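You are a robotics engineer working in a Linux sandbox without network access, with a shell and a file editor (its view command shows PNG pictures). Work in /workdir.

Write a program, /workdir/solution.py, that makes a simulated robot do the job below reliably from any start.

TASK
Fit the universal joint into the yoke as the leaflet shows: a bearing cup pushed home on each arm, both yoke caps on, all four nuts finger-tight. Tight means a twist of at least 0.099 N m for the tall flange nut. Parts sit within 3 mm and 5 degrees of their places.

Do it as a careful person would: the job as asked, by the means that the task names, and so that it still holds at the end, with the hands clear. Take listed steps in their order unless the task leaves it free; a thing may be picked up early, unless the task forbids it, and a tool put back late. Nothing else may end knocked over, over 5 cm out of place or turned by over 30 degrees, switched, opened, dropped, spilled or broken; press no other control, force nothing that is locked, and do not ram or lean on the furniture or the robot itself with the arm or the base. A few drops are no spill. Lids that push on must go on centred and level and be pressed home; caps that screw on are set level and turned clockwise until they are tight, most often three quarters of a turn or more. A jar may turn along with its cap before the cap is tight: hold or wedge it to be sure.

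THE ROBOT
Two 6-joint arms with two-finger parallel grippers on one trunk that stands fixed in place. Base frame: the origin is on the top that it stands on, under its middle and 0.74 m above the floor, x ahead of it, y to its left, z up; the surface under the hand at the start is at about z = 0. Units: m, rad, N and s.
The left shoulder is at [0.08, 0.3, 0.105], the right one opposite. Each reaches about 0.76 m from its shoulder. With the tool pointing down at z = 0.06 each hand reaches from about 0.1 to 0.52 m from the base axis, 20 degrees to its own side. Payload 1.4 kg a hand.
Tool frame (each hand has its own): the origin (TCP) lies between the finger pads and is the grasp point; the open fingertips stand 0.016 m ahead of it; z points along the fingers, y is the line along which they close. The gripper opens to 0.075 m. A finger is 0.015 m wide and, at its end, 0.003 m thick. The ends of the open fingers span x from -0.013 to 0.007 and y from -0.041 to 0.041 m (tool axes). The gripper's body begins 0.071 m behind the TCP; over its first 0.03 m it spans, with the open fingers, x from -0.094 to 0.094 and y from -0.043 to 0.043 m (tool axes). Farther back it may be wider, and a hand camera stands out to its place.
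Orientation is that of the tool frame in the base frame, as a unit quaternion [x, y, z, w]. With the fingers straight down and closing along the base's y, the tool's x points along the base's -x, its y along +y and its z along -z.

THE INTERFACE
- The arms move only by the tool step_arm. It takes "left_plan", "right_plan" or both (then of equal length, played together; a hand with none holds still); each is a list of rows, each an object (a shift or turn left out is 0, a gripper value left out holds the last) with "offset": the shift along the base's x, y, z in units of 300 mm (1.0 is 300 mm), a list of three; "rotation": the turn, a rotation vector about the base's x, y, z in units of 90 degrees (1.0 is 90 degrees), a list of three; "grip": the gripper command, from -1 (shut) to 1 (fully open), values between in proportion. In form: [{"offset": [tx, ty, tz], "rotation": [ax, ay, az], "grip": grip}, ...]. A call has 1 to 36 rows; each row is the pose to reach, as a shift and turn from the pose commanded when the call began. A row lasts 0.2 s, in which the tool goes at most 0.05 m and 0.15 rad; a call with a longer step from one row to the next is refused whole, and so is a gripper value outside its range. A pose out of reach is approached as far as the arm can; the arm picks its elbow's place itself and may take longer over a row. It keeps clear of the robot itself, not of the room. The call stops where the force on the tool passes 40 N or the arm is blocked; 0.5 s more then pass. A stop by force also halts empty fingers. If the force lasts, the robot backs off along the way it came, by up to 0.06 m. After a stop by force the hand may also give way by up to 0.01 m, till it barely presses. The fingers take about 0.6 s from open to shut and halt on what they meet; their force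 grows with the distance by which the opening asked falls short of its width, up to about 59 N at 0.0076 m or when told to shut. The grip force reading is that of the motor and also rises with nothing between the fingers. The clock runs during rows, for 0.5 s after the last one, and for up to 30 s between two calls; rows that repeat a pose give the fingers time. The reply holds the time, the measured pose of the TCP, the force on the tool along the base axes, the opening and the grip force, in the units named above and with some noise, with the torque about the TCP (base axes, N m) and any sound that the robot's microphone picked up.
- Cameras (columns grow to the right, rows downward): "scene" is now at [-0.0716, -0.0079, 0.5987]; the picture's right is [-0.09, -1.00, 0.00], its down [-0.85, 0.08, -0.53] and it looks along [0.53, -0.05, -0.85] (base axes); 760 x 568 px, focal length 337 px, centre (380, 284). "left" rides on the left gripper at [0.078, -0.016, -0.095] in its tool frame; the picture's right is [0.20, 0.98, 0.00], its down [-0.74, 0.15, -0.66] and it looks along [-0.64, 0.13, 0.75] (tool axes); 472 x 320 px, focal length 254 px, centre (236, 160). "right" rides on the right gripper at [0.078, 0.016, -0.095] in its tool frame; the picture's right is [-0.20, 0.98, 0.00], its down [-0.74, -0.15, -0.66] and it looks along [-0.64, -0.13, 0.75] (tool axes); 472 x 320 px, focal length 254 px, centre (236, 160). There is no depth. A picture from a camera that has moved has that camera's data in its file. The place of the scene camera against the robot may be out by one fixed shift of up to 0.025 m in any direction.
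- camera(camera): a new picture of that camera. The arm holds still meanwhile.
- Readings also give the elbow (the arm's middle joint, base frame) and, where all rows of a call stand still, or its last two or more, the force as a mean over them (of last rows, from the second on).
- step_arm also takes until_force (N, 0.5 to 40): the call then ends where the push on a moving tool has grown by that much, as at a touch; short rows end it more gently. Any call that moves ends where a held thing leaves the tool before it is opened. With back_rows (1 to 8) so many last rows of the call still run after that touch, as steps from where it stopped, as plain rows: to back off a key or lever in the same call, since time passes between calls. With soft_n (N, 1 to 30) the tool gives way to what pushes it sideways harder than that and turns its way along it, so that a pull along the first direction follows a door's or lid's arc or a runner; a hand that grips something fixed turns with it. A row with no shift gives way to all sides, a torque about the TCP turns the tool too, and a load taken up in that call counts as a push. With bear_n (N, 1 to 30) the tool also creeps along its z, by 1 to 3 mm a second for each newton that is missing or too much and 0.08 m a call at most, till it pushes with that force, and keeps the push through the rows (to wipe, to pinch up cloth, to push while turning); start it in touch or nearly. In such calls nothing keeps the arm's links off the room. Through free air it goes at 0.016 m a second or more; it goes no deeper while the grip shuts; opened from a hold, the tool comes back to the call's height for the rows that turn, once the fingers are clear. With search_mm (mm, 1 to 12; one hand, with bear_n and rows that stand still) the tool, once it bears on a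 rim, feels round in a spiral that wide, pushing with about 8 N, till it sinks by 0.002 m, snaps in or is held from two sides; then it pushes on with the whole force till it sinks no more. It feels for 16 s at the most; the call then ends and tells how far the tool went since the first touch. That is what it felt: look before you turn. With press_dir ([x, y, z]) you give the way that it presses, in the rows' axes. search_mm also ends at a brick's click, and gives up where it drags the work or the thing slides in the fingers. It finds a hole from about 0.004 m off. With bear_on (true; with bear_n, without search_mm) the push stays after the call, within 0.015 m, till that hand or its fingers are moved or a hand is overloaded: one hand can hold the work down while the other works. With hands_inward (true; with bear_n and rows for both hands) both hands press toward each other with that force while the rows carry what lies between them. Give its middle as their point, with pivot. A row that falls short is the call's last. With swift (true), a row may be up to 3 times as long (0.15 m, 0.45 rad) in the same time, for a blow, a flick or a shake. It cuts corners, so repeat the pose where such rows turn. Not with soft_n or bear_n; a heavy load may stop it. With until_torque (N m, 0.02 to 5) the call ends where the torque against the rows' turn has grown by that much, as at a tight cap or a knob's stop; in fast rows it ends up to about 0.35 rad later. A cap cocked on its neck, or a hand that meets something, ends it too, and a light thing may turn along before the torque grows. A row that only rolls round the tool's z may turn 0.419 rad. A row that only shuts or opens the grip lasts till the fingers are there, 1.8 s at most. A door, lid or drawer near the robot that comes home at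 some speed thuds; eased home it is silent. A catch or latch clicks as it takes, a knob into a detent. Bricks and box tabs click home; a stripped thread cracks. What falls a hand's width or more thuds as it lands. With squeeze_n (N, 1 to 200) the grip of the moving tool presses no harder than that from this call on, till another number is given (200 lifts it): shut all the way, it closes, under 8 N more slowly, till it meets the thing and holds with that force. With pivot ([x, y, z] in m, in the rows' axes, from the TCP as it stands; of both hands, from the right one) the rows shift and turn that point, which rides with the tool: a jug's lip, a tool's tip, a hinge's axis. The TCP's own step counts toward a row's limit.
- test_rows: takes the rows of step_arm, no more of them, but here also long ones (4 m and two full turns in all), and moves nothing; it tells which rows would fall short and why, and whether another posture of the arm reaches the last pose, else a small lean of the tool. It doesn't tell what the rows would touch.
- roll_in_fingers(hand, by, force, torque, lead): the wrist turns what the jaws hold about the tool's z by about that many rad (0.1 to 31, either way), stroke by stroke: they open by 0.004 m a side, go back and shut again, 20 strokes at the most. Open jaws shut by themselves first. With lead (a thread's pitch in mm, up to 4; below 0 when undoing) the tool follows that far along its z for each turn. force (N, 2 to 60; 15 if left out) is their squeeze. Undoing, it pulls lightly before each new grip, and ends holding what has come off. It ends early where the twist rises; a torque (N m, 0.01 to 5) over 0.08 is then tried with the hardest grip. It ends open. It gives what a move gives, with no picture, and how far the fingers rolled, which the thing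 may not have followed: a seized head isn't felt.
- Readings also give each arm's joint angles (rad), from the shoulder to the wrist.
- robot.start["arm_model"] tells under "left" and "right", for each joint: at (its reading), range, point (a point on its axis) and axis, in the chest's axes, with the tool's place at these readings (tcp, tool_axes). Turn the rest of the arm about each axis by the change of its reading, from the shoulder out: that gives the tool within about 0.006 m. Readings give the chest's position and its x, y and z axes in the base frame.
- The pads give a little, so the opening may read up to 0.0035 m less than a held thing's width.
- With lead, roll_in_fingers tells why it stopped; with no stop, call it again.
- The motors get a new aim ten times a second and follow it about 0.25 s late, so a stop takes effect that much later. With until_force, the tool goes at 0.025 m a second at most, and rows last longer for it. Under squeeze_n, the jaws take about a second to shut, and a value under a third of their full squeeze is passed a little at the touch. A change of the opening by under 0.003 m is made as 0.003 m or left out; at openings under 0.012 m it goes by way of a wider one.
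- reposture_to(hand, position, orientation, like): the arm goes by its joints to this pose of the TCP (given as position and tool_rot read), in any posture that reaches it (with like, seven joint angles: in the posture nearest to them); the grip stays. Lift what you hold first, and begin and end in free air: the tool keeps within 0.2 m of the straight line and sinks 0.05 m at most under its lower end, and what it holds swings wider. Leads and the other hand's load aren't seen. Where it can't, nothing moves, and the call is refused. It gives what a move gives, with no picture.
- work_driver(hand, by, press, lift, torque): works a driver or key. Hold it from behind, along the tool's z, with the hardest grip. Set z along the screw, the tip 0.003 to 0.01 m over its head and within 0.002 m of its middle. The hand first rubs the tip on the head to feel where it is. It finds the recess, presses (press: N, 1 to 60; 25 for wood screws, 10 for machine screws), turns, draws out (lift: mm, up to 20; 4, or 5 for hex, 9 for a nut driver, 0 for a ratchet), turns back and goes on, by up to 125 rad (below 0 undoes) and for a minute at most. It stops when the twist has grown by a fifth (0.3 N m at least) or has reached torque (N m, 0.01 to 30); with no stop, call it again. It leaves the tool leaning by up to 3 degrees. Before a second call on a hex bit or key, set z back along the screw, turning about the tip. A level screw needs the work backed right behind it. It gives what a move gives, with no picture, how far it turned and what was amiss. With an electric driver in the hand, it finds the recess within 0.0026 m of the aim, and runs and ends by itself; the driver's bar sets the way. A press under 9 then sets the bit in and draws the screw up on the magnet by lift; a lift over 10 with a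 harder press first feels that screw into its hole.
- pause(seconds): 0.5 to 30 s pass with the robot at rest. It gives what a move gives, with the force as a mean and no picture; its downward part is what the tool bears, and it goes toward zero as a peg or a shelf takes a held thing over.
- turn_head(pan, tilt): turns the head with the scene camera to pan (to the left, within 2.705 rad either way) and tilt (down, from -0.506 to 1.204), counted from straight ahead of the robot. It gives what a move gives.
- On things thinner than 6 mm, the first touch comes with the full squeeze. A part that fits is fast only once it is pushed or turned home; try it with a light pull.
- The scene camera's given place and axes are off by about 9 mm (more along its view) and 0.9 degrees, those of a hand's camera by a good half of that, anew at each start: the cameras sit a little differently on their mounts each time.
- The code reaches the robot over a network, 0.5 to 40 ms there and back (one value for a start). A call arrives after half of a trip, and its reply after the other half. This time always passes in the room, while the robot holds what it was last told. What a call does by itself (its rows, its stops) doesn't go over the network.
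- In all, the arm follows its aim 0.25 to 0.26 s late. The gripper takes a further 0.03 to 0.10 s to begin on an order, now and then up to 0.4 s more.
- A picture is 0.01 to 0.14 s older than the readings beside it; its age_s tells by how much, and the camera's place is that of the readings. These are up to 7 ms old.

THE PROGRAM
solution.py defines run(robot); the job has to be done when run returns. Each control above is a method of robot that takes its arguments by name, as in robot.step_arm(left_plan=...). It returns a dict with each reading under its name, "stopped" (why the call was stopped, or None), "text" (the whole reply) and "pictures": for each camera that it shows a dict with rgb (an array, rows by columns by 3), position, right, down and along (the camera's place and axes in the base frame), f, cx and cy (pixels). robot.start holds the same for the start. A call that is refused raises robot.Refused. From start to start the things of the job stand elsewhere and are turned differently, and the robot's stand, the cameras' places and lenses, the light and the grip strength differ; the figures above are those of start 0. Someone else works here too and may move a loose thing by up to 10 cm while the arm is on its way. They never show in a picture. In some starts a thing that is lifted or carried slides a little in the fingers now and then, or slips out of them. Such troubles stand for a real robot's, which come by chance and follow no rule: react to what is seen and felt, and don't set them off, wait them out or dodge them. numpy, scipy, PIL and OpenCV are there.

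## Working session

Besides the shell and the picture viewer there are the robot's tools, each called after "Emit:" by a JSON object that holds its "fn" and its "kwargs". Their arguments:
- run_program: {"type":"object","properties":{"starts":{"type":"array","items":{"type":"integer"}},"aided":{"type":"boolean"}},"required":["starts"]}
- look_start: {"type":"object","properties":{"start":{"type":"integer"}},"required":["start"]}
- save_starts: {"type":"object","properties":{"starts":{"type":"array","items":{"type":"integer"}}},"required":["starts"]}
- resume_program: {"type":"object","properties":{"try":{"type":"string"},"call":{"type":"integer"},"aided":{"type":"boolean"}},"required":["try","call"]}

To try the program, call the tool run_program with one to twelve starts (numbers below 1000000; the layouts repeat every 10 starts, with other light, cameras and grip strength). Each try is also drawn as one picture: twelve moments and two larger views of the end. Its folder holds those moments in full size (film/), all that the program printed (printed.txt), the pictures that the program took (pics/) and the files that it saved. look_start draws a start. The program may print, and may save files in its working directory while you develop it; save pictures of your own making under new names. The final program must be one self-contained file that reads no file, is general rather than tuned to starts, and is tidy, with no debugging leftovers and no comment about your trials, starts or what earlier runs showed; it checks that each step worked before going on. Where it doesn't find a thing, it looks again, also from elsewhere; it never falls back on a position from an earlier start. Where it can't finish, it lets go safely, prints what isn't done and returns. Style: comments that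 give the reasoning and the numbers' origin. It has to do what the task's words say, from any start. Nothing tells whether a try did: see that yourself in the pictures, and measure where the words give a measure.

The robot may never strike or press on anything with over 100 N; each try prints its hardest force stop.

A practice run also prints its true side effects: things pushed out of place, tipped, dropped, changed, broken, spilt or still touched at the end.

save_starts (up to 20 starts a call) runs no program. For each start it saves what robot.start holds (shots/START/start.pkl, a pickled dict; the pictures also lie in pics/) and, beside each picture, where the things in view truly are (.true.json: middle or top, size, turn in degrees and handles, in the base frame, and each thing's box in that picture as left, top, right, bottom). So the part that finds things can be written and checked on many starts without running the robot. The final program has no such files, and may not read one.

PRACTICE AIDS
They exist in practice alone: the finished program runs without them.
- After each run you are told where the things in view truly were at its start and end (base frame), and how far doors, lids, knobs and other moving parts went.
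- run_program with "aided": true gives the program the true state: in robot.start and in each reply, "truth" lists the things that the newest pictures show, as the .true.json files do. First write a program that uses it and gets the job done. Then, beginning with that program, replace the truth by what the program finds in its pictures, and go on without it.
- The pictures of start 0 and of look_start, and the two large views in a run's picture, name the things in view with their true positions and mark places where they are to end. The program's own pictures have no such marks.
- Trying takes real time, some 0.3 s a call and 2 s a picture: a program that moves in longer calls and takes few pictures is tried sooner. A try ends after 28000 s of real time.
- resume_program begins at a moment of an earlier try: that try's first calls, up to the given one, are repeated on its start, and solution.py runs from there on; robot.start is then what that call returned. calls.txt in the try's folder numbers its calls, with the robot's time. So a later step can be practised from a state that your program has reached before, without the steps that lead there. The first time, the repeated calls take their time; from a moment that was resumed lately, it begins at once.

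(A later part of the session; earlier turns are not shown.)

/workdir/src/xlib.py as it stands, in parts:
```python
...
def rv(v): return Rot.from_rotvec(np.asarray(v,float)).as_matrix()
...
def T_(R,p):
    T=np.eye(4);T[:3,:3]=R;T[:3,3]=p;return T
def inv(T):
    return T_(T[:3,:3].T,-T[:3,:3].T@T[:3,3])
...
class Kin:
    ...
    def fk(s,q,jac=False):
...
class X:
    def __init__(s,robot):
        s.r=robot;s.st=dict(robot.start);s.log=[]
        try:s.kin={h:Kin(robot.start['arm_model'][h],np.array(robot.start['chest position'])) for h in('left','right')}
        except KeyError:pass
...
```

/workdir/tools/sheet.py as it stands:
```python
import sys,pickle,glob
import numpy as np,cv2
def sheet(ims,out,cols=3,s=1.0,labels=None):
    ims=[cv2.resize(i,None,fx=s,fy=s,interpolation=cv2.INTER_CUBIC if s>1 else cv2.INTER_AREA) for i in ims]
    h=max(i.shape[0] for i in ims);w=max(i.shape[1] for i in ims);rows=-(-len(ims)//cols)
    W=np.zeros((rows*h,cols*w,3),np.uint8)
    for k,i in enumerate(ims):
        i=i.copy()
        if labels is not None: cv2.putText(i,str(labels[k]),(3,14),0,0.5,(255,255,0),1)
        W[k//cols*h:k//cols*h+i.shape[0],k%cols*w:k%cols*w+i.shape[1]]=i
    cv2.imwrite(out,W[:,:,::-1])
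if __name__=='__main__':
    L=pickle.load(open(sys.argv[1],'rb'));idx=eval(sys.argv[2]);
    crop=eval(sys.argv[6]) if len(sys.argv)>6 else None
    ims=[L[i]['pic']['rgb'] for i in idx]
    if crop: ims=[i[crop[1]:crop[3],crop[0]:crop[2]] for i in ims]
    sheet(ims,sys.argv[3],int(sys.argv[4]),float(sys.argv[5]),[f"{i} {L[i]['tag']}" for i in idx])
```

View /workdir/v/a.png

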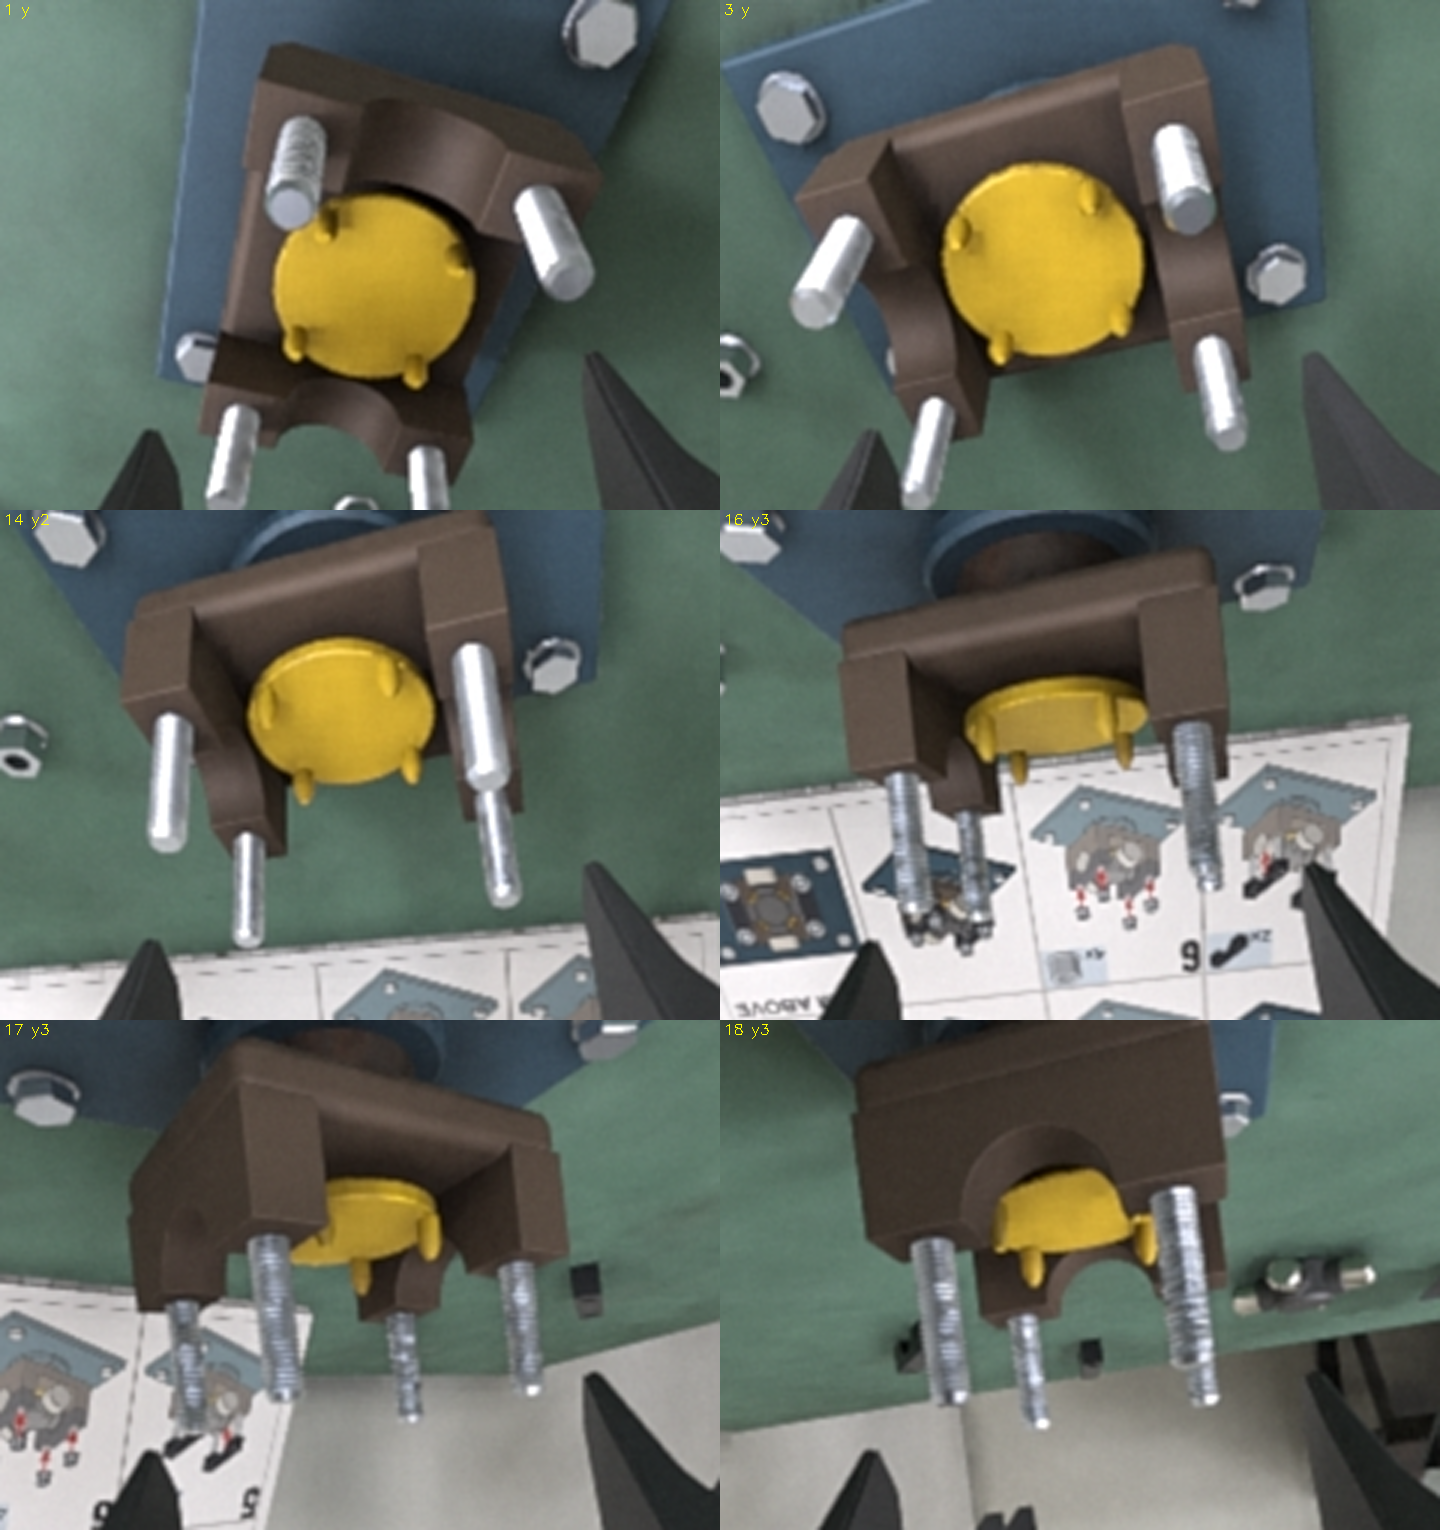

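View /workdir/v/b.png

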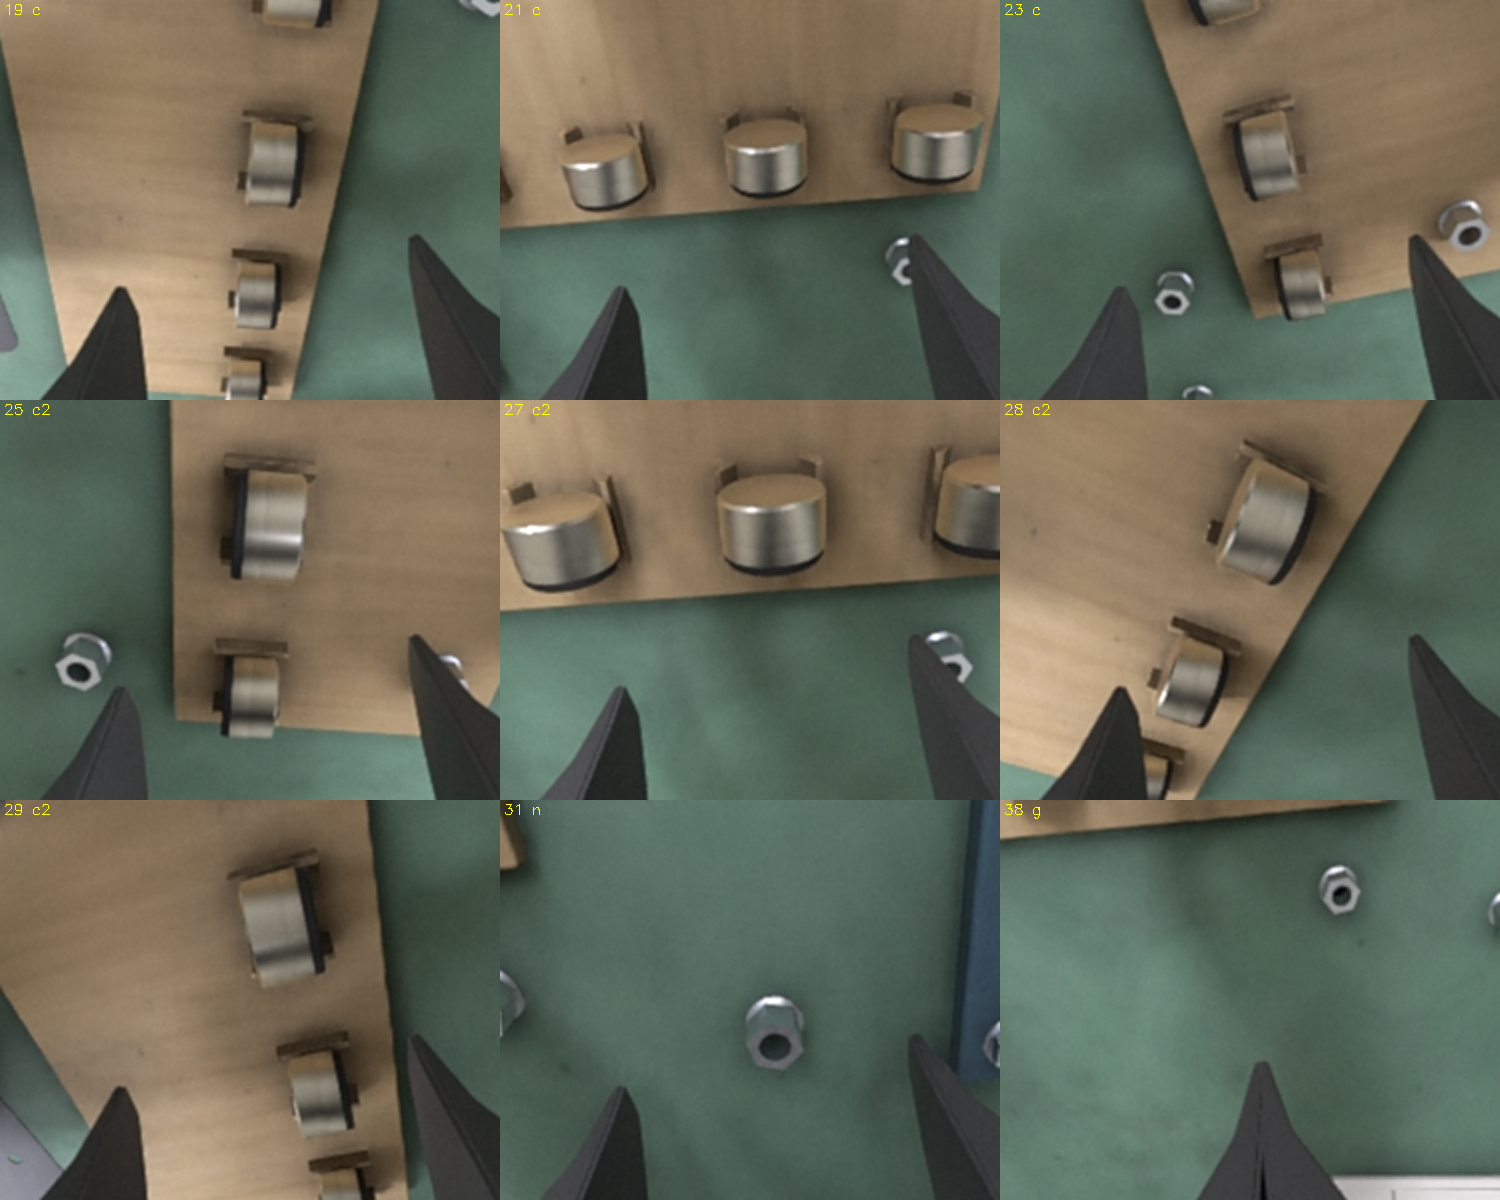

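View /workdir/v/c.png

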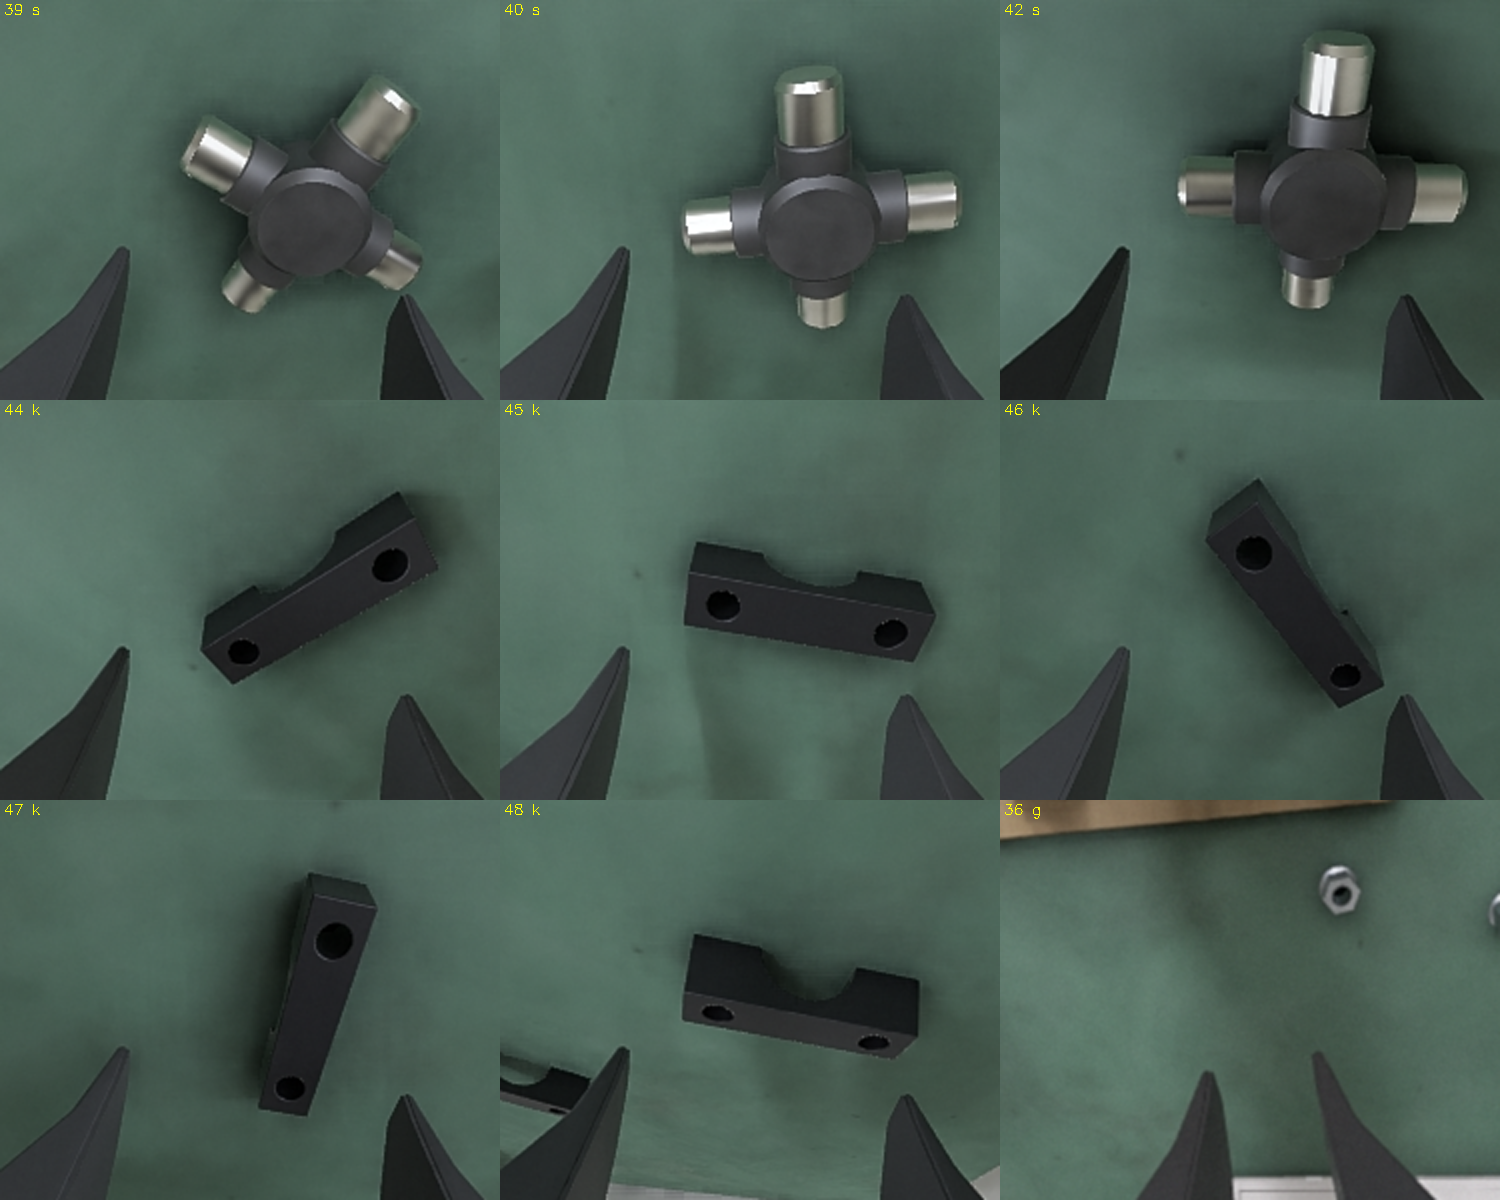

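```bash
cd /workdir; cat > tools/tri.py <<'E'
import sys;sys.path.insert(0,'src')
from xlib import *
from scipy.optimize import least_squares
L=pickle.load(open('runs/004_start7/log.pkl','rb'))
def z(x,y,c,r): return ((x-720*c)/3+120-0.33,(y-510*r)/3-0.33)
# studs: a = near right(-y) , b= near left, c= far right, d= far left
obs={1:dict(a=None),}
obs={
1:dict(b=z(292,205,0,0),d=z(568,277,0,0),b0=z(303,135,0,0),d0=z(537,205,0,0),a0=z(238,418,0,0),c0=z(428,458,0,0),pb=z(324,228,0,0),pd=z(458,268,0,0),pa=z(294,352,0,0),pc=z(416,380,0,0),ba=z(198,358,0,0),bd=z(602,35,0,0),wbo=z(258,80,0,0),wdo=z(600,180,0,0),wao=z(198,428,0,0),wco=z(472,440,0,0)),
3:dict(a=z(815,305,1,0),b=z(1190,208,1,0),d=z(1230,432,1,0),a0=z(850,232,1,0),b0=z(1177,145,1,0),d0=z(1212,350,1,0),c0=z(937,410,1,0),pa=z(957,242,1,0),pb=z(1089,204,1,0),pc=z(999,356,1,0),pd=z(1121,328,1,0),ba=z(788,110,1,0),bd=z(1277,278,1,0),wao=z(798,200,1,0),wai=z(868,183,1,0),wbi=z(1138,125,1,0),wbo=z(1212,108,1,0),Pa=z(724,68,1,0),Pd=z(1324,298,1,0)),
14:dict(a=z(168,835,0,1),b=z(487,772,0,1),c=z(247,935,0,1),d=z(504,893,0,1),a0=z(173,722,0,1),b0=z(473,655,0,1),c0=z(249,838,0,1),pa=z(265,725,0,1),pb=z(391,690,0,1),pc=z(305,800,0,1),pd=z(411,780,0,1),ba=z(68,540,0,1),bd=z(552,672,0,1),wao=z(122,706,0,1),wai=z(188,690,0,1),wbi=z(428,632,0,1),wbo=z(505,613,0,1),Pd=z(596,678,0,1)),
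16:dict(a=z(913,905,1,1),b=z(1211,882,1,1),a0=z(903,775,1,1),b0=z(1193,725,1,1),c0=z(970,815,1,1),pa=z(988,760,1,1),pb=z(1110,735,1,1),pc=z(1020,782,1,1),pd=z(1126,767,1,1),ba=z(750,545,1,1),bd=z(1265,595,1,1),wao=z(846,775,1,1),wai=z(912,763,1,1),wbi=z(1148,722,1,1),wbo=z(1229,708,1,1),Pd=z(1310,580,1,1)),
18:dict(a=z(1188,1355,1,2),c=z(950,1396,1,2),a0=z(1174,1192,1,2),c0=z(932,1243,1,2),d=z(1040,1421,1,2),b=z(1207,1398,1,2),d0=z(1024,1320,1,2),wao=z(1226,1163,1,2),wco=z(870,1240,1,2)),
}
names=sorted({k for o in obs.values() for k in o if sum(k in oo for oo in obs.values())>1})
V=list(obs)
def camT(p): return T_(np.array([p['right'],p['down'],p['along']]).T,p['position'])
def res(x):
    P=x[:3*len(names)].reshape(-1,3);c=x[3*len(names):].reshape(-1,6);r=[]
    for j,v in enumerate(V):
        p=L[v]['pic'];T=camT(p);R=rv(c[j,3:])@T[:3,:3];t=T[:3,3]+c[j,:3]
        for k,u in obs[v].items():
            if k in names:
                q=R.T@(P[names.index(k)]-t);r+=list(q[:2]/q[2]*p['f']+[p['cx'],p['cy']]-u)
        r+=list(c[j,:3]/0.005)+list(c[j,3:]/0.05)
    return np.array(r)
x=np.r_[np.tile([0.27,-0.03,0.05],len(names)),np.zeros(6*len(V))]
s=least_squares(res,x,loss='soft_l1');print(np.abs(s.fun).mean())
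P=dict(zip(names,s.x[:3*len(names)].reshape(-1,3)));print(s.x[3*len(names):].reshape(-1,6).round(4))
o=(P['a0']+P['b0']+P['c0']+P['d0'])/4
ex=P['a0']-P['b0']+P['c0']-P['d0'];ex/=np.linalg.norm(ex);ey=P['c0']-P['a0']+P['d0']-P['b0'];ez=np.cross(ex,ey);ez/=np.linalg.norm(ez);ey=np.cross(ez,ex)
print(o,ex,ez)
for k in names:print(k,((P[k]-o)@np.array([ex,ey,ez]).T*1000).round(1))
E
python3 tools/tri.py
```

```text
0.44596409985976787
[[-0.0046  0.0022  0.0004 -0.0202  0.0018  0.0048]
 [-0.0009 -0.0027  0.0025 -0.0139  0.0045  0.0011]
 [ 0.0007 -0.0007  0.0021 -0.0271  0.0162 -0.0135]
 [ 0.0028  0.0007 -0.0014 -0.0399  0.0049 -0.0238]
 [ 0.0011  0.0004 -0.0043  0.0104 -0.0008 -0.0164]]
[ 0.27301421 -0.04154493  0.07048049] [-0.02825591 -0.99935824 -0.0220161 ] [-0.0063097  -0.02184614  0.99974143]
Pd [-68.8  51.6 -60.6]
a [ 33.1 -21.6  29.3]
a0 [ 33.2 -23.2   0.4]
b [-33.4 -22.8  30.6]
b0 [-33.3 -22.8  -0.4]
ba [ 55.8 -38.8 -48.9]
bd [-54.7  37.4 -52.3]
c [33.4 23.9 28.8]
c0 [33.3 23.2 -0.4]
d [-33.3  23.4  28.9]
d0 [-33.1  22.8   0.4]
pa [ 14.5 -14.2  -3. ]
pb [-14.8 -14.6  -4.2]
pc [15.1 15.3 -4.7]
pd [-14.2  14.6  -4.3]
wai [ 25.9 -31.1   0.3]
wao [ 40.7 -32.    0.7]
wbi [-25.4 -28.5  -1.2]
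wbo [-40.6 -30.9   0.1]
wco [29.8 36.1 -5.5]
```

```bash
cd /workdir; cat > src/geo.py <<'E'
import itertools
import math

import cv2
import numpy as np
from scipy.spatial import ConvexHull
from scipy.spatial.transform import Rotation

MM = 0.001
DEG = math.pi / 180
EX, EY, EZ = np.eye(3)


# ---------------------------------------------------------------- poses (4 x 4)

def turn(vector):
    return Rotation.from_rotvec(np.array(vector, float)).as_matrix()


def turn_vector(matrix):
    return Rotation.from_matrix(matrix).as_rotvec()


def pose(place=(0, 0, 0), axes=None):
    T = np.eye(4)
    T[:3, 3] = place
    if axes is not None:
        T[:3, :3] = axes
    return T


def spin(vector):
    return pose(axes=turn(vector))


def inverse(T):
    return pose(-T[:3, :3].T @ T[:3, 3], T[:3, :3].T)


def carry(T, points):
    return np.asarray(points, float) @ T[:3, :3].T + T[:3, 3]


def gap(A, B):
    """Shift and turn (six numbers, outer axes) that take pose A to pose B."""
    return np.r_[B[:3, 3] - A[:3, 3], turn_vector(B[:3, :3] @ A[:3, :3].T)]


def nudged(T, step):
    """The pose whose gap from T is step."""
    return pose(T[:3, 3] + step[:3], turn(step[3:]) @ T[:3, :3])


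def size(vector):
    return float(np.linalg.norm(vector))


def unit(vectors):
    vectors = np.asarray(vectors, float)
    return vectors / (np.linalg.norm(vectors, axis=-1, keepdims=True) + 1e-12)


def wrap(angle, period=2 * math.pi):
    return (angle + period / 2) % period - period / 2


def heading(vector):
    return math.atan2(vector[1], vector[0])


def across(axis):
    """Two unit vectors square to the axis and to each other."""
    first = unit(np.cross(axis, EZ if abs(unit(axis)[2]) < 0.9 else EY))
    return first, np.cross(unit(axis), first)


# ---------------------------------------------------------------- shapes

class Shape:
    """A part as a camera sees it: edges to look for, convex pieces that hide things. Given in mm."""

    def __init__(self):
        self.points, self.tangents = np.zeros((0, 3)), np.zeros((0, 3))
        self.weights, self.radii = np.zeros(0), np.zeros(0)
        self.planes, self.first_plane, self.corners = np.zeros((0, 4)), [], []

    def _edge(self, points, tangents, weight, radius=0.0):
        count = len(points)
        self.points = np.vstack([self.points, np.asarray(points) * MM])
        self.tangents = np.vstack([self.tangents, np.broadcast_to(unit(tangents), (count, 3))])
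        self.weights = np.r_[self.weights, np.full(count, weight)]
        self.radii = np.r_[self.radii, np.full(count, radius * MM)]

    def line(self, a, b, count, weight=1.0, radius=0.0):
        a, b = np.array(a, float), np.array(b, float)
        self._edge(a + np.outer((np.arange(count) + 0.7) / (count + 0.4), b - a), b - a, weight, radius)

    def ring(self, centre, axis, radius, count, weight=1.0, arc=(0, 360)):
        u, v = across(axis)
        angles = (arc[0] + (np.arange(count) + 0.5) / count * (arc[1] - arc[0])) * DEG
        c, s = np.cos(angles)[:, None], np.sin(angles)[:, None]
        self._edge(np.add(centre, radius * (c * u + s * v)), c * v - s * u, weight)

    def flanks(self, a, b, radius, count, weight=1.0):
        """The two outlines of a cylinder; they move round it with the eye."""
        for side in (1, -1):
            self.line(a, b, count, weight, side * radius)

    def solid(self, corners):
        corners = np.array(corners, float) * MM
        self.first_plane.append(len(self.planes))
        self.planes = np.vstack([self.planes, np.unique(ConvexHull(corners).equations.round(7), axis=0)])
        self.corners.append(corners)

    def block(self, xs, ys, zs):
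        self.solid(list(itertools.product(xs, ys, zs)))

    def rod(self, a, b, radius, end_radius=None, sides=12):
        u, v = across(np.subtract(b, a))
        angles = np.arange(sides)[:, None] * 2 * math.pi / sides
        rim = np.cos(angles) * u + np.sin(angles) * v
        self.solid(np.vstack([np.add(a, radius * rim), np.add(b, (end_radius or radius) * rim)]))

    def outline(self, eye):
        """Edge points as seen from the eye (in the part's frame)."""
        to_eye = eye - self.points
        to_eye -= self.tangents * (to_eye * self.tangents).sum(1, keepdims=True)
        sine = np.clip(np.abs(self.radii) / (np.linalg.norm(to_eye, axis=1) + 1e-9), 0, 1)[:, None]
        to_eye, radii = unit(to_eye), self.radii[:, None]
        return self.points + radii * np.sqrt(1 - sine ** 2) * np.cross(self.tangents, to_eye) + np.abs(radii) * sine * to_eye

    def hides(self, eye, points, margin):
        """Which points are behind or in a piece, grown by the margin, as seen from the eye."""
        depth = (points @ self.planes[:, :3].T + self.planes[:, 3] - margin).astype(np.float32)
        slope = ((eye - points) @ self.planes[:, :3].T).astype(np.float32)
        with np.errstate(divide="ignore", invalid="ignore"):
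            crossing = -depth / slope
        enter = np.maximum.reduceat(np.where(slope < 0, crossing, 0), self.first_plane, axis=1)
        leave = np.minimum.reduceat(np.where(slope >= 0, crossing, 1), self.first_plane, axis=1)
        return (np.maximum(enter, 0) < np.minimum(leave, 1)).any(1)

    def distance(self, points):
        """A lower bound of each point's distance from the part, below 0 inside it."""
        depth = points @ self.planes[:, :3].T + self.planes[:, 3]
        return np.maximum.reduceat(depth, self.first_plane, axis=1).min(1)
E
cat > src/fit0.py <<'E'
class Picture:
    def __init__(self, shot):
        self.rgb = shot["rgb"]
        self.smooth = cv2.GaussianBlur(self.rgb.astype(np.float32), (0, 0), 0.6)
        self.f = shot["f"]
        self.centre = np.array([shot["cx"], shot["cy"]]) - 0.5
        u, _, v = np.linalg.svd(np.array([shot["right"], shot["down"], shot["along"]]).T)
        self.told = pose(shot["position"], u @ v)

    def project(self, q):
        return q[..., :2] / np.maximum(q[..., 2:], 0.005) * self.f + self.centre

    def inside(self, pixels, border):
        h, w = self.rgb.shape[:2]
        return ((pixels > border) & (pixels < np.array([w, h]) - 1 - border)).all(-1)

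    def edges(self, shape, T, others=()):
        eye = inverse(T)[:3, 3]
        local = shape.outline(eye)
        q = carry(T, local)
        pixels = self.project(q)
        index = np.flatnonzero(self.inside(pixels, 3) & (q[:, 2] > 0.02))
        index = index[~shape.hides(eye, local[index], -0.3 * MM)]
        for other, place, margin in others:
            back = inverse(place)
            index = index[~other.hides(back[:3, 3], carry(back, q[index]), margin)]
        q, pixels = q[index], pixels[index]
        along = self.project(q + shape.tangents[index] @ T[:3, :3].T * 1e-4) - pixels
        return index, q, pixels, unit(along[:, ::-1] * [1, -1])

    def profiles(self, pixels, normals, reach):
        steps = np.arange(-reach - 1, reach + 1.01, 0.5)
        grid = pixels[:, None] + steps[:, None] * normals[:, None]
        side = normals[:, None, ::-1] * [1, -1]
        colours = sum(cv2.remap(self.smooth, (grid + k * side).astype(np.float32), None, cv2.INTER_CUBIC, borderMode=cv2.BORDER_REPLICATE) for k in (-1, 0, 1)) / 3
        return steps[1:-1], np.linalg.norm(colours[:, 2:] - colours[:, :-2], axis=2), colours

    def nearest_edges(self, pixels, normals, reach):
        steps, slope, colours = self.profiles(pixels, normals, reach)
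        mid = slope[:, 1:-1]
        firm = mid / (mid + 6 + 0.08 * colours[:, 2:-2].mean(2))
        merit = np.where((mid > slope[:, :-2]) & (mid >= slope[:, 2:]), firm * np.exp(-0.5 * (steps[1:-1] / (0.6 * reach)) ** 2), 0)
        k = merit.argmax(1)
        rows = np.arange(len(k))
        a, b, c = slope[rows, k], slope[rows, k + 1], slope[rows, k + 2]
        found = merit[rows, k] > 0
        offset = steps[k + 1] + 0.25 * (a - c) / np.minimum(a - 2 * b + c, -1e-6)
        return np.where(found, offset, 0), np.where(found, firm[rows, k], 0)

    def slopes(self, q, normals):
        g = np.c_[normals, -(normals * q[:, :2]).sum(1) / q[:, 2]] * (self.f / q[:, 2:])
        return g

def fit(pic, shape, T, others=(), reaches=(8,6,4,3,2,2), prior=(0.01,0.1)):
    T0=T.copy(); c=shape.points.mean(0)
    for reach in reaches:
        index,q,pixels,normals=pic.edges(shape,T,others)
        off,firm=pic.nearest_edges(pixels,normals,reach)
        g=pic.slopes(q,normals); J=np.c_[g,np.cross(q-T[:3,3],g)]
        P=np.diag([prior[0]**-2]*3+[prior[1]**-2]*3); e=gap(T,T0)
        d=np.zeros(6)
        for it in range(5):
            r=off-J@d
            w=shape.weights[index]*firm**2/(1+(r/(0.2*reach))**2)/(0.25*reach)**2
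            d=np.linalg.solve(J.T@(J*w[:,None])+P,J.T@(w*off)+P@e)
        T=nudged(T,d)
    return T,(np.abs(r)<0.7).mean()

def draw(pic,items,s=3,crop=None):
    im=cv2.resize(pic.rgb,None,fx=s,fy=s,interpolation=cv2.INTER_CUBIC)
    for shape,T,others,col in items:
        index,q,pixels,normals=pic.edges(shape,T,others)
        for p,n in zip(pixels,normals):
            t=n[::-1]*[1,-1]*0.7
            a,b=((p+0.5-t)*s-0.5)*16,((p+0.5+t)*s-0.5)*16
            cv2.line(im,tuple(int(v) for v in a),tuple(int(v) for v in b),col,1,cv2.LINE_AA,4)
    if crop: im=im[crop[1]*s:crop[3]*s,crop[0]*s:crop[2]*s]
    return im
E
cat > tools/ba.py <<'E'
import sys,pickle;sys.path.insert(0,'tools')
from sheet import sheet
exec(open('src/geo.py').read());exec(open('src/fit0.py').read())
def ba(build,P,free,views,iters=6,reach=2.5,prior=0.5,verbose=True):
    """views: list of dict(pic,T,others); refines P[free] and every T"""
    P=dict(P);P0=dict(P)
    for it in range(iters):
        S=build(**P);Sd=[build(**{**P,k:P[k]+0.01}) for k in free]
        n=len(free);H=np.eye(n)/prior**2/20;b=H@np.array([P0[k]-P[k] for k in free]);back=[];rr=[]
        for v in views:
            pic,T=v['pic'],v['T'];index,q,pixels,normals=pic.edges(S,T,v.get('others',()))
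            off,firm=pic.nearest_edges(pixels,normals,reach);g=pic.slopes(q,normals);J=np.c_[g,np.cross(q-T[:3,3],g)]
            eye=inverse(T)[:3,3]
            K=np.array([((carry(T,s.outline(eye)[index])-q)*g).sum(1)/0.01 for s in Sd]).T
            w=S.weights[index]*firm**2/(1+(off/0.5)**2)/0.5**2
            A=J.T@(J*w[:,None])+np.diag([1e4]*3+[1e2]*3);B=J.T@(K*w[:,None]);a=J.T@(w*off);Ai=np.linalg.inv(A)
            H+=K.T@(K*w[:,None])-B.T@Ai@B;b+=K.T@(w*off)-B.T@Ai@a;back.append((Ai,B,a));rr.append(off[firm>0.4])
        d=np.linalg.solve(H,b)
        for k,x in zip(free,d):P[k]+=x
        for v,(Ai,B,a) in zip(views,back):v['T']=nudged(v['T'],Ai@(a-B@d))
    rr=np.concatenate(rr);sd=np.sqrt(np.diag(np.linalg.inv(H)))
    if verbose:print('med',np.median(np.abs(rr)).round(3),'inl',(np.abs(rr)<0.7).mean().round(3),' '.join(f'{k}={P[k]:.2f}({s:.2f})' for k,s in zip(free,sd)))
    return P
E
cat > tools/y1.py <<'E'
exec(open('tools/ba.py').read())
def yoke(sx=33,sy=23,sr=4,H=70,st=99.5,ch=0.8,wi=25.5,wo=40.5,wy=31,wb=44,R=14,Rz=70,dr=24,dz=58,dt=3,px=14.6,pr=2.2,pz=66,X=70,Y=52.5,Z=10,bx=55,by=38,br=9,bz=11.5,hz=17,Bx=40,By=30,Bz=32):
    s=Shape()
    s.block((-X,X),(-Y,Y),(0,Z));s.block((-Bx,Bx),(-By,By),(Bz,wb));s.rod((0,0,Z),(0,0,Bz),24)
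    s.rod((0,0,dz-dt),(0,0,dz),dr,sides=24);s.ring((0,0,dz),EZ,dr,48);s.ring((0,0,dz-dt),EZ,dr,48)
    for a in (1,-1):
        s.line((-X,a*Y,Z),(X,a*Y,Z),24);s.line((a*X,-Y,Z),(a*X,Y,Z),18)
        s.line((-Bx,a*By,Bz+1),(Bx,a*By,Bz+1),14,0.5);s.line((a*Bx,-By,Bz+1),(a*Bx,By,Bz+1),12,0.5)
        s.block((a*wi,a*wo),(-wy,wy),(wb,Rz-R))
        for x in (wi,wo): s.ring((a*x,0,Rz),EX,R,14,arc=(10,170))
        for b in (1,-1):
            s.rod((a*sx,b*sy,H),(a*sx,b*sy,st-ch),sr);s.flanks((a*sx,b*sy,H),(a*sx,b*sy,st-ch),sr,10)
            s.ring((a*sx,b*sy,H),EZ,sr,10);s.ring((a*sx,b*sy,st),EZ,sr-ch,10)
            s.rod((a*px,b*px,dz),(a*px,b*px,pz),pr);s.flanks((a*px,b*px,dz),(a*px,b*px,pz-3),pr,2,0.5)
            s.rod((a*bx,b*by,Z),(a*bx,b*by,hz),7.3);s.ring((a*bx,b*by,bz),EZ,br,14,0.5)
            s.block((a*wi,a*wo),(b*R,b*wy),(wb,H))
            s.solid([(x,b*y,z) for x in(a*wi,a*wo) for y,z in((0,Rz-R),(R,Rz-R),(R,Rz-0.42*R))])
            for x in (wi,wo):
                s.line((a*x,b*R,H),(a*x,b*wy,H),6);s.line((a*x,b*wy,wb),(a*x,b*wy,H),7)
            for y in (R,wy): s.line((a*wi,b*y,H),(a*wo,b*y,H),5)
    return s
import inspect
P={k:v.default for k,v in inspect.signature(yoke).parameters.items()}
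if __name__=='__main__':
    L=pickle.load(open('runs/004_start7/log.pkl','rb'))
    Y=pose([0.273,-0.0415,0],turn([0,0,-91.6*DEG]))
    S=yoke();views=[]
    for i in range(1,19):
        pic=Picture(L[i]['pic']);T=inverse(pic.told)@Y
        best=None
        for dx in (-6,0,6):
          for dy in (-6,0,6):
            T1,sc=fit(pic,S,nudged(T,np.array([dx,dy,0,0,0,0])*MM),reaches=(10,8,6,4,3,2))
            if best is None or sc>best[0]:best=(sc,T1)
        views.append(dict(pic=pic,T=best[1]));print(i,round(best[0],2),(gap(T,best[1])*[1e3,1e3,1e3,57.3,57.3,57.3]).round(1))
    free=[k for k in P if k not in('sx','H','wb','pz','hz')]
    P=ba(yoke,P,free,views,iters=8,reach=4)
    P=ba(yoke,P,free,views,iters=8,reach=2.5)
    pickle.dump((P,[v['T'] for v in views]),open('v/y1.pkl','wb'))
    S=yoke(**P)
    sheet([draw(views[i]['pic'],[(S,views[i]['T'],(),(255,0,255))],3,(120,0,360,170)) for i in (0,2,13,15)],'v/a.png',2)
E
time python3 tools/y1.py
```

```text
1 0.62 [ 6.5 -1.2 -1.6  2.1  0.9  0.6]
2 0.6 [ 6.6 -0.9  1.7  0.5  1.2  0.6]
3 0.57 [ 7.7  0.6  1.  -0.1  1.6  1.2]
4 0.6 [ 7.6  0.2  0.8 -0.3  1.3  0.9]
5 0.57 [ 7.4  0.7  1.1 -0.7  0.8  0.6]
6 0.56 [ 7.3 -2.1  2.7  3.2 -1.3  1.2]
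7 0.68 [ 7.2  1.8  1.6 -0.5  0.1 -0. ]
8 0.63 [ 5.7  3.3  2.4 -1.1 -0.3 -0.6]
9 0.61 [ 4.2  2.3  2.7 -0.9 -1.2 -1. ]
10 0.6 [ 6.4  1.3  0.3 -0.2  0.5  0.6]
11 0.64 [6.9 1.8 0.8 0.3 0.6 0.7]
12 0.57 [8.2 0.9 0.4 1.  0.9 1.3]
13 0.68 [9.  1.4 0.2 0.3 1.  1.7]
14 0.64 [10.2  0.4 -0.6  0.8  1.5  2.4]
15 0.62 [ 7.5 -1.3  1.1  0.5  1.2  1.8]
16 0.6 [ 8.8 -0.9 -2.5  1.3  0.9  2.8]
17 0.64 [ 8.9  3.   0.6 -0.2  0.1  2.4]
18 0.63 [ 5.   2.7 -0.8 -0.1  0.6  0.9]
med 0.287 inl 0.808 sy=23.10(0.02) sr=4.03(0.01) st=101.00(0.06) ch=0.99(0.03) wi=25.01(0.02) wo=40.93(0.03) wy=32.76(0.03) R=13.98(0.04) Rz=70.01(0.10) dr=22.63(0.02) dz=57.43(0.05) dt=3.15(0.08) px=14.57(0.05) pr=2.62(0.05) X=69.70(0.11) Y=51.82(0.07) Z=12.68(0.17) bx=56.09(0.09) by=38.10(0.08) br=8.26(0.05) bz=15.01(0.16) Bx=40.24(0.22) By=30.84(0.20) Bz=34.46(0.37)
med 0.253 inl 0.856 sy=23.08(0.02) sr=4.04(0.01) st=101.03(0.05) ch=1.03(0.02) wi=25.00(0.02) wo=40.93(0.03) wy=32.73(0.03) R=13.96(0.04) Rz=69.99(0.10) dr=22.59(0.02) dz=57.47(0.05) dt=3.20(0.08) px=14.54(0.05) pr=2.63(0.05) X=69.66(0.11) Y=51.82(0.07) Z=12.78(0.16) bx=56.07(0.09) by=38.11(0.08) br=8.27(0.05) bz=15.06(0.15) Bx=40.68(0.17) By=32.75(0.10) Bz=36.95(0.19)
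real	0m7.532s
user	0m7.860s
sys	0m0.173s
```

View /workdir/v/a.png

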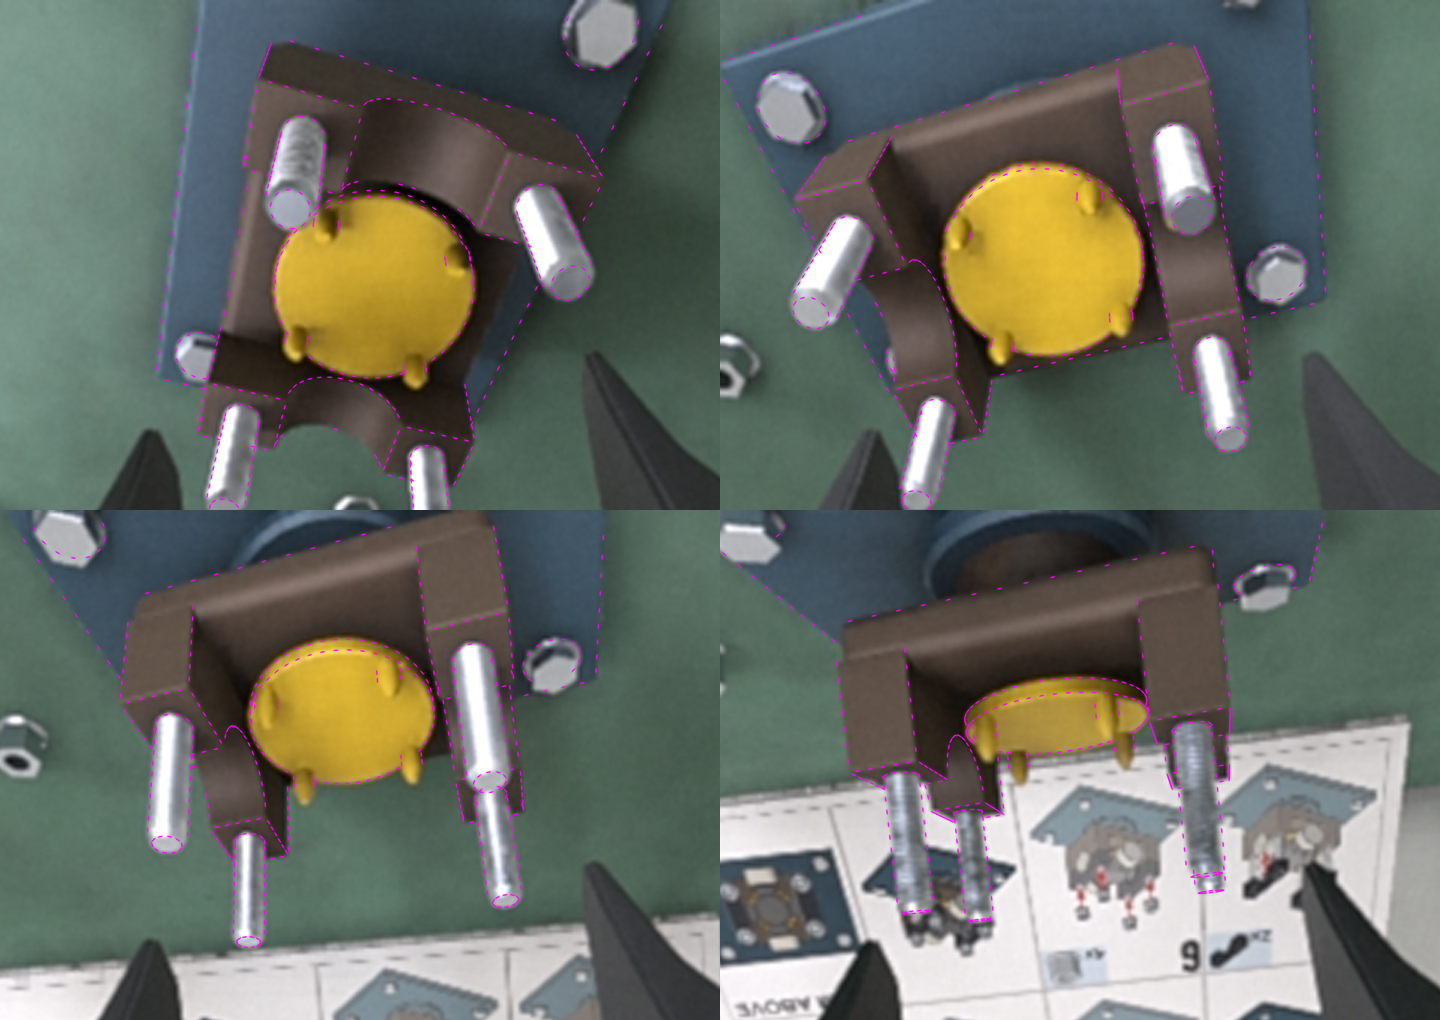

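```bash
cd /workdir; cat > tools/y2.py <<'E'
exec(open('tools/y1.py').read().split("if __name__")[0])
sys.path.insert(0,'src');import xlib
from scipy.optimize import least_squares
L=pickle.load(open('runs/004_start7/log.pkl','rb'));P,Ts=pickle.load(open('v/y1.pkl','rb'))
s=pickle.load(open('shots/7/start.pkl','rb'));K=xlib.Kin(s['arm_model']['right'],np.array(s['chest position']))
D=[]
for i,T in zip(range(1,19),Ts):
    st=L[i]['st'];q=np.array(st['right_joint angles'])[[0,1,3,4,5,6]];H=pose(st['right_position'],Rotation.from_quat(st['right_tool_rot']).as_matrix())
    pic=Picture(L[i]['pic']);D.append((q,H,pic.told,T@pose([0,0,2*MM]),K.fk(q,True)))
    if i<4:print((inverse(H)@pic.told)[:3].round(4).ravel(),(gap(K.fk(q),H)*[1e3,1e3,1e3,57.3,57.3,57.3]).round(2))
sc=np.array([1e3,1e3,1e3,57.3,57.3,57.3])
def grav(Pj,J):
    # crude: 1 kg at the wrist's last point, 0.8 kg mid-forearm, 1 kg mid-upper arm
    tau=np.zeros(6);A=J[3:].T
    for m,c,n in((1.0,Pj[5],6),(0.5,Pj[4],4),(1.0,(Pj[2]+Pj[3])/2,3),(1.4,(Pj[1]+Pj[2])/2,2)):
        for j in range(n):tau[j]+=A[j]@np.cross(c-Pj[j],[0,0,-9.8*m])
    return tau
for mode in (0,1,2):
  def res(x,raw=False):
    Y=pose([x[0],x[1],0],turn([0,0,x[2]]));r=[];qp=None
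    for q,H,C,T,(F,J,Pj) in D:
        dq=x[3:9].copy()
        if mode>=1:dq+=x[15:21]*grav(Pj,J)
        if mode>=2 and qp is not None:dq+=x[21:27]*np.sign(q-qp)
        qp=q
        Ct=K.fk(q+dq)@inverse(F)@C@pose(x[9:12],turn(x[12:15]))
        c=pose([0,0,0.07])
        r.append(gap(Ct@T@c,Y@c)*sc)
    r=np.array(r)
    if raw:return r
    return np.r_[(r/[.3,.3,.3,.2,.2,.2]).ravel(),x[3:9]/0.04,x[9:12]/0.004,x[12:15]/0.008,x[15:21]/0.02,x[21:]/0.01]
  o=least_squares(res,np.r_[0.273,-0.0415,-1.6,np.zeros(24)]);x=o.x
  print('mode',mode,x[:3].round(4),'dq',np.degrees(x[3:9]).round(2),'cam',(x[9:15]*sc).round(2),'k',np.degrees(x[15:21]).round(2),'bl',np.degrees(x[21:]).round(2))
  r=res(x,True);print(r.std(0).round(2))
  if mode==0:print(r.round(1))
E
python3 tools/y2.py
```

```text
[-0.2012 -0.7389 -0.643   0.0785  0.9795 -0.1528 -0.1309  0.0152 -0.0015
 -0.6562  0.7546 -0.095 ] [-0.04  0.27  0.42  0.12  0.03 -0.02]
[-0.2028 -0.7384 -0.6431  0.0786  0.9792 -0.1546 -0.1314  0.0154 -0.0024
 -0.6564  0.7544 -0.0954] [-0.07  0.24 -0.29 -0.06  0.07  0.13]
[-0.2031 -0.7387 -0.6427  0.0786  0.9792 -0.1548 -0.1315  0.016  -0.0024
 -0.656   0.7547 -0.0954] [-0.32  0.49  0.4  -0.04 -0.07  0.11]
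mode 0 [ 0.2716 -0.0465 -1.5615] dq [-0.    0.03  0.6   0.36  0.61 -2.1 ] cam [-3.22 -0.61 -2.26 -0.17 -0.08 -0.2 ] k [0. 0. 0. 0. 0. 0.] bl [0. 0. 0. 0. 0. 0.]
[0.41 0.5  0.59 0.18 0.18 0.22]
[[ 0.6  0.   0.8 -0.1 -0.3 -0.1]
 [ 0.4  0.5  0.8 -0.  -0.5 -0.2]
 [ 0.3  0.3  0.4  0.  -0.3 -0.2]
 [ 0.5  0.2  0.2 -0.2 -0.5 -0.3]
 [ 0.4 -0.  -0.4 -0.3 -0.5 -0.2]
 [ 0.5 -0.  -0.8 -0.3 -0.5 -0.2]
 [ 0.3 -0.5 -0.8 -0.5 -0.2 -0.1]
 [-0.  -0.2 -0.6 -0.4 -0.1 -0.2]
 [-0.4  0.2 -0.1 -0.5 -0.1 -0. ]
 [-0.3  0.7  0.4 -0.5 -0.   0.2]
 [-0.1 -0.5  0.2 -0.3 -0.2  0.1]
 [-0.4 -0.7  0.1 -0.3 -0.3  0. ]
 [-0.5 -0.3  0.1 -0.1 -0.3  0.1]
 [-0.6 -0.6 -0.3 -0.1 -0.3  0. ]
 [-0.5  0.6  0.1  0.1 -0.6  0. ]
 [ 0.5 -0.9 -1.1 -0.2 -0.4  0.2]
 [-0.4  0.3 -0.1 -0.3  0.1  0.5]
 [-0.3  1.   1.2 -0.3 -0.2  0.4]]
mode 1 [ 0.2709 -0.0475 -1.5618] dq [-0.   -0.49  1.59  0.35  0.63 -2.1 ] cam [-3.23 -1.26 -1.7  -0.25 -0.08 -0.18] k [-0.    0.04 -0.17  0.49  0.89  0.  ] bl [0. 0. 0. 0. 0. 0.]
[0.37 0.43 0.56 0.19 0.18 0.22]
mode 2 [ 0.2717 -0.0476 -1.5649] dq [-0.   -0.38  1.16  0.45  0.73 -2.01] cam [-3.35 -1.39 -1.57 -0.26 -0.1  -0.18] k [-0.    0.04 -0.12  0.45  1.18  0.  ] bl [-0.1  -0.03  0.06  0.01 -0.03 -0.06]
[0.39 0.27 0.49 0.15 0.16 0.19]
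```

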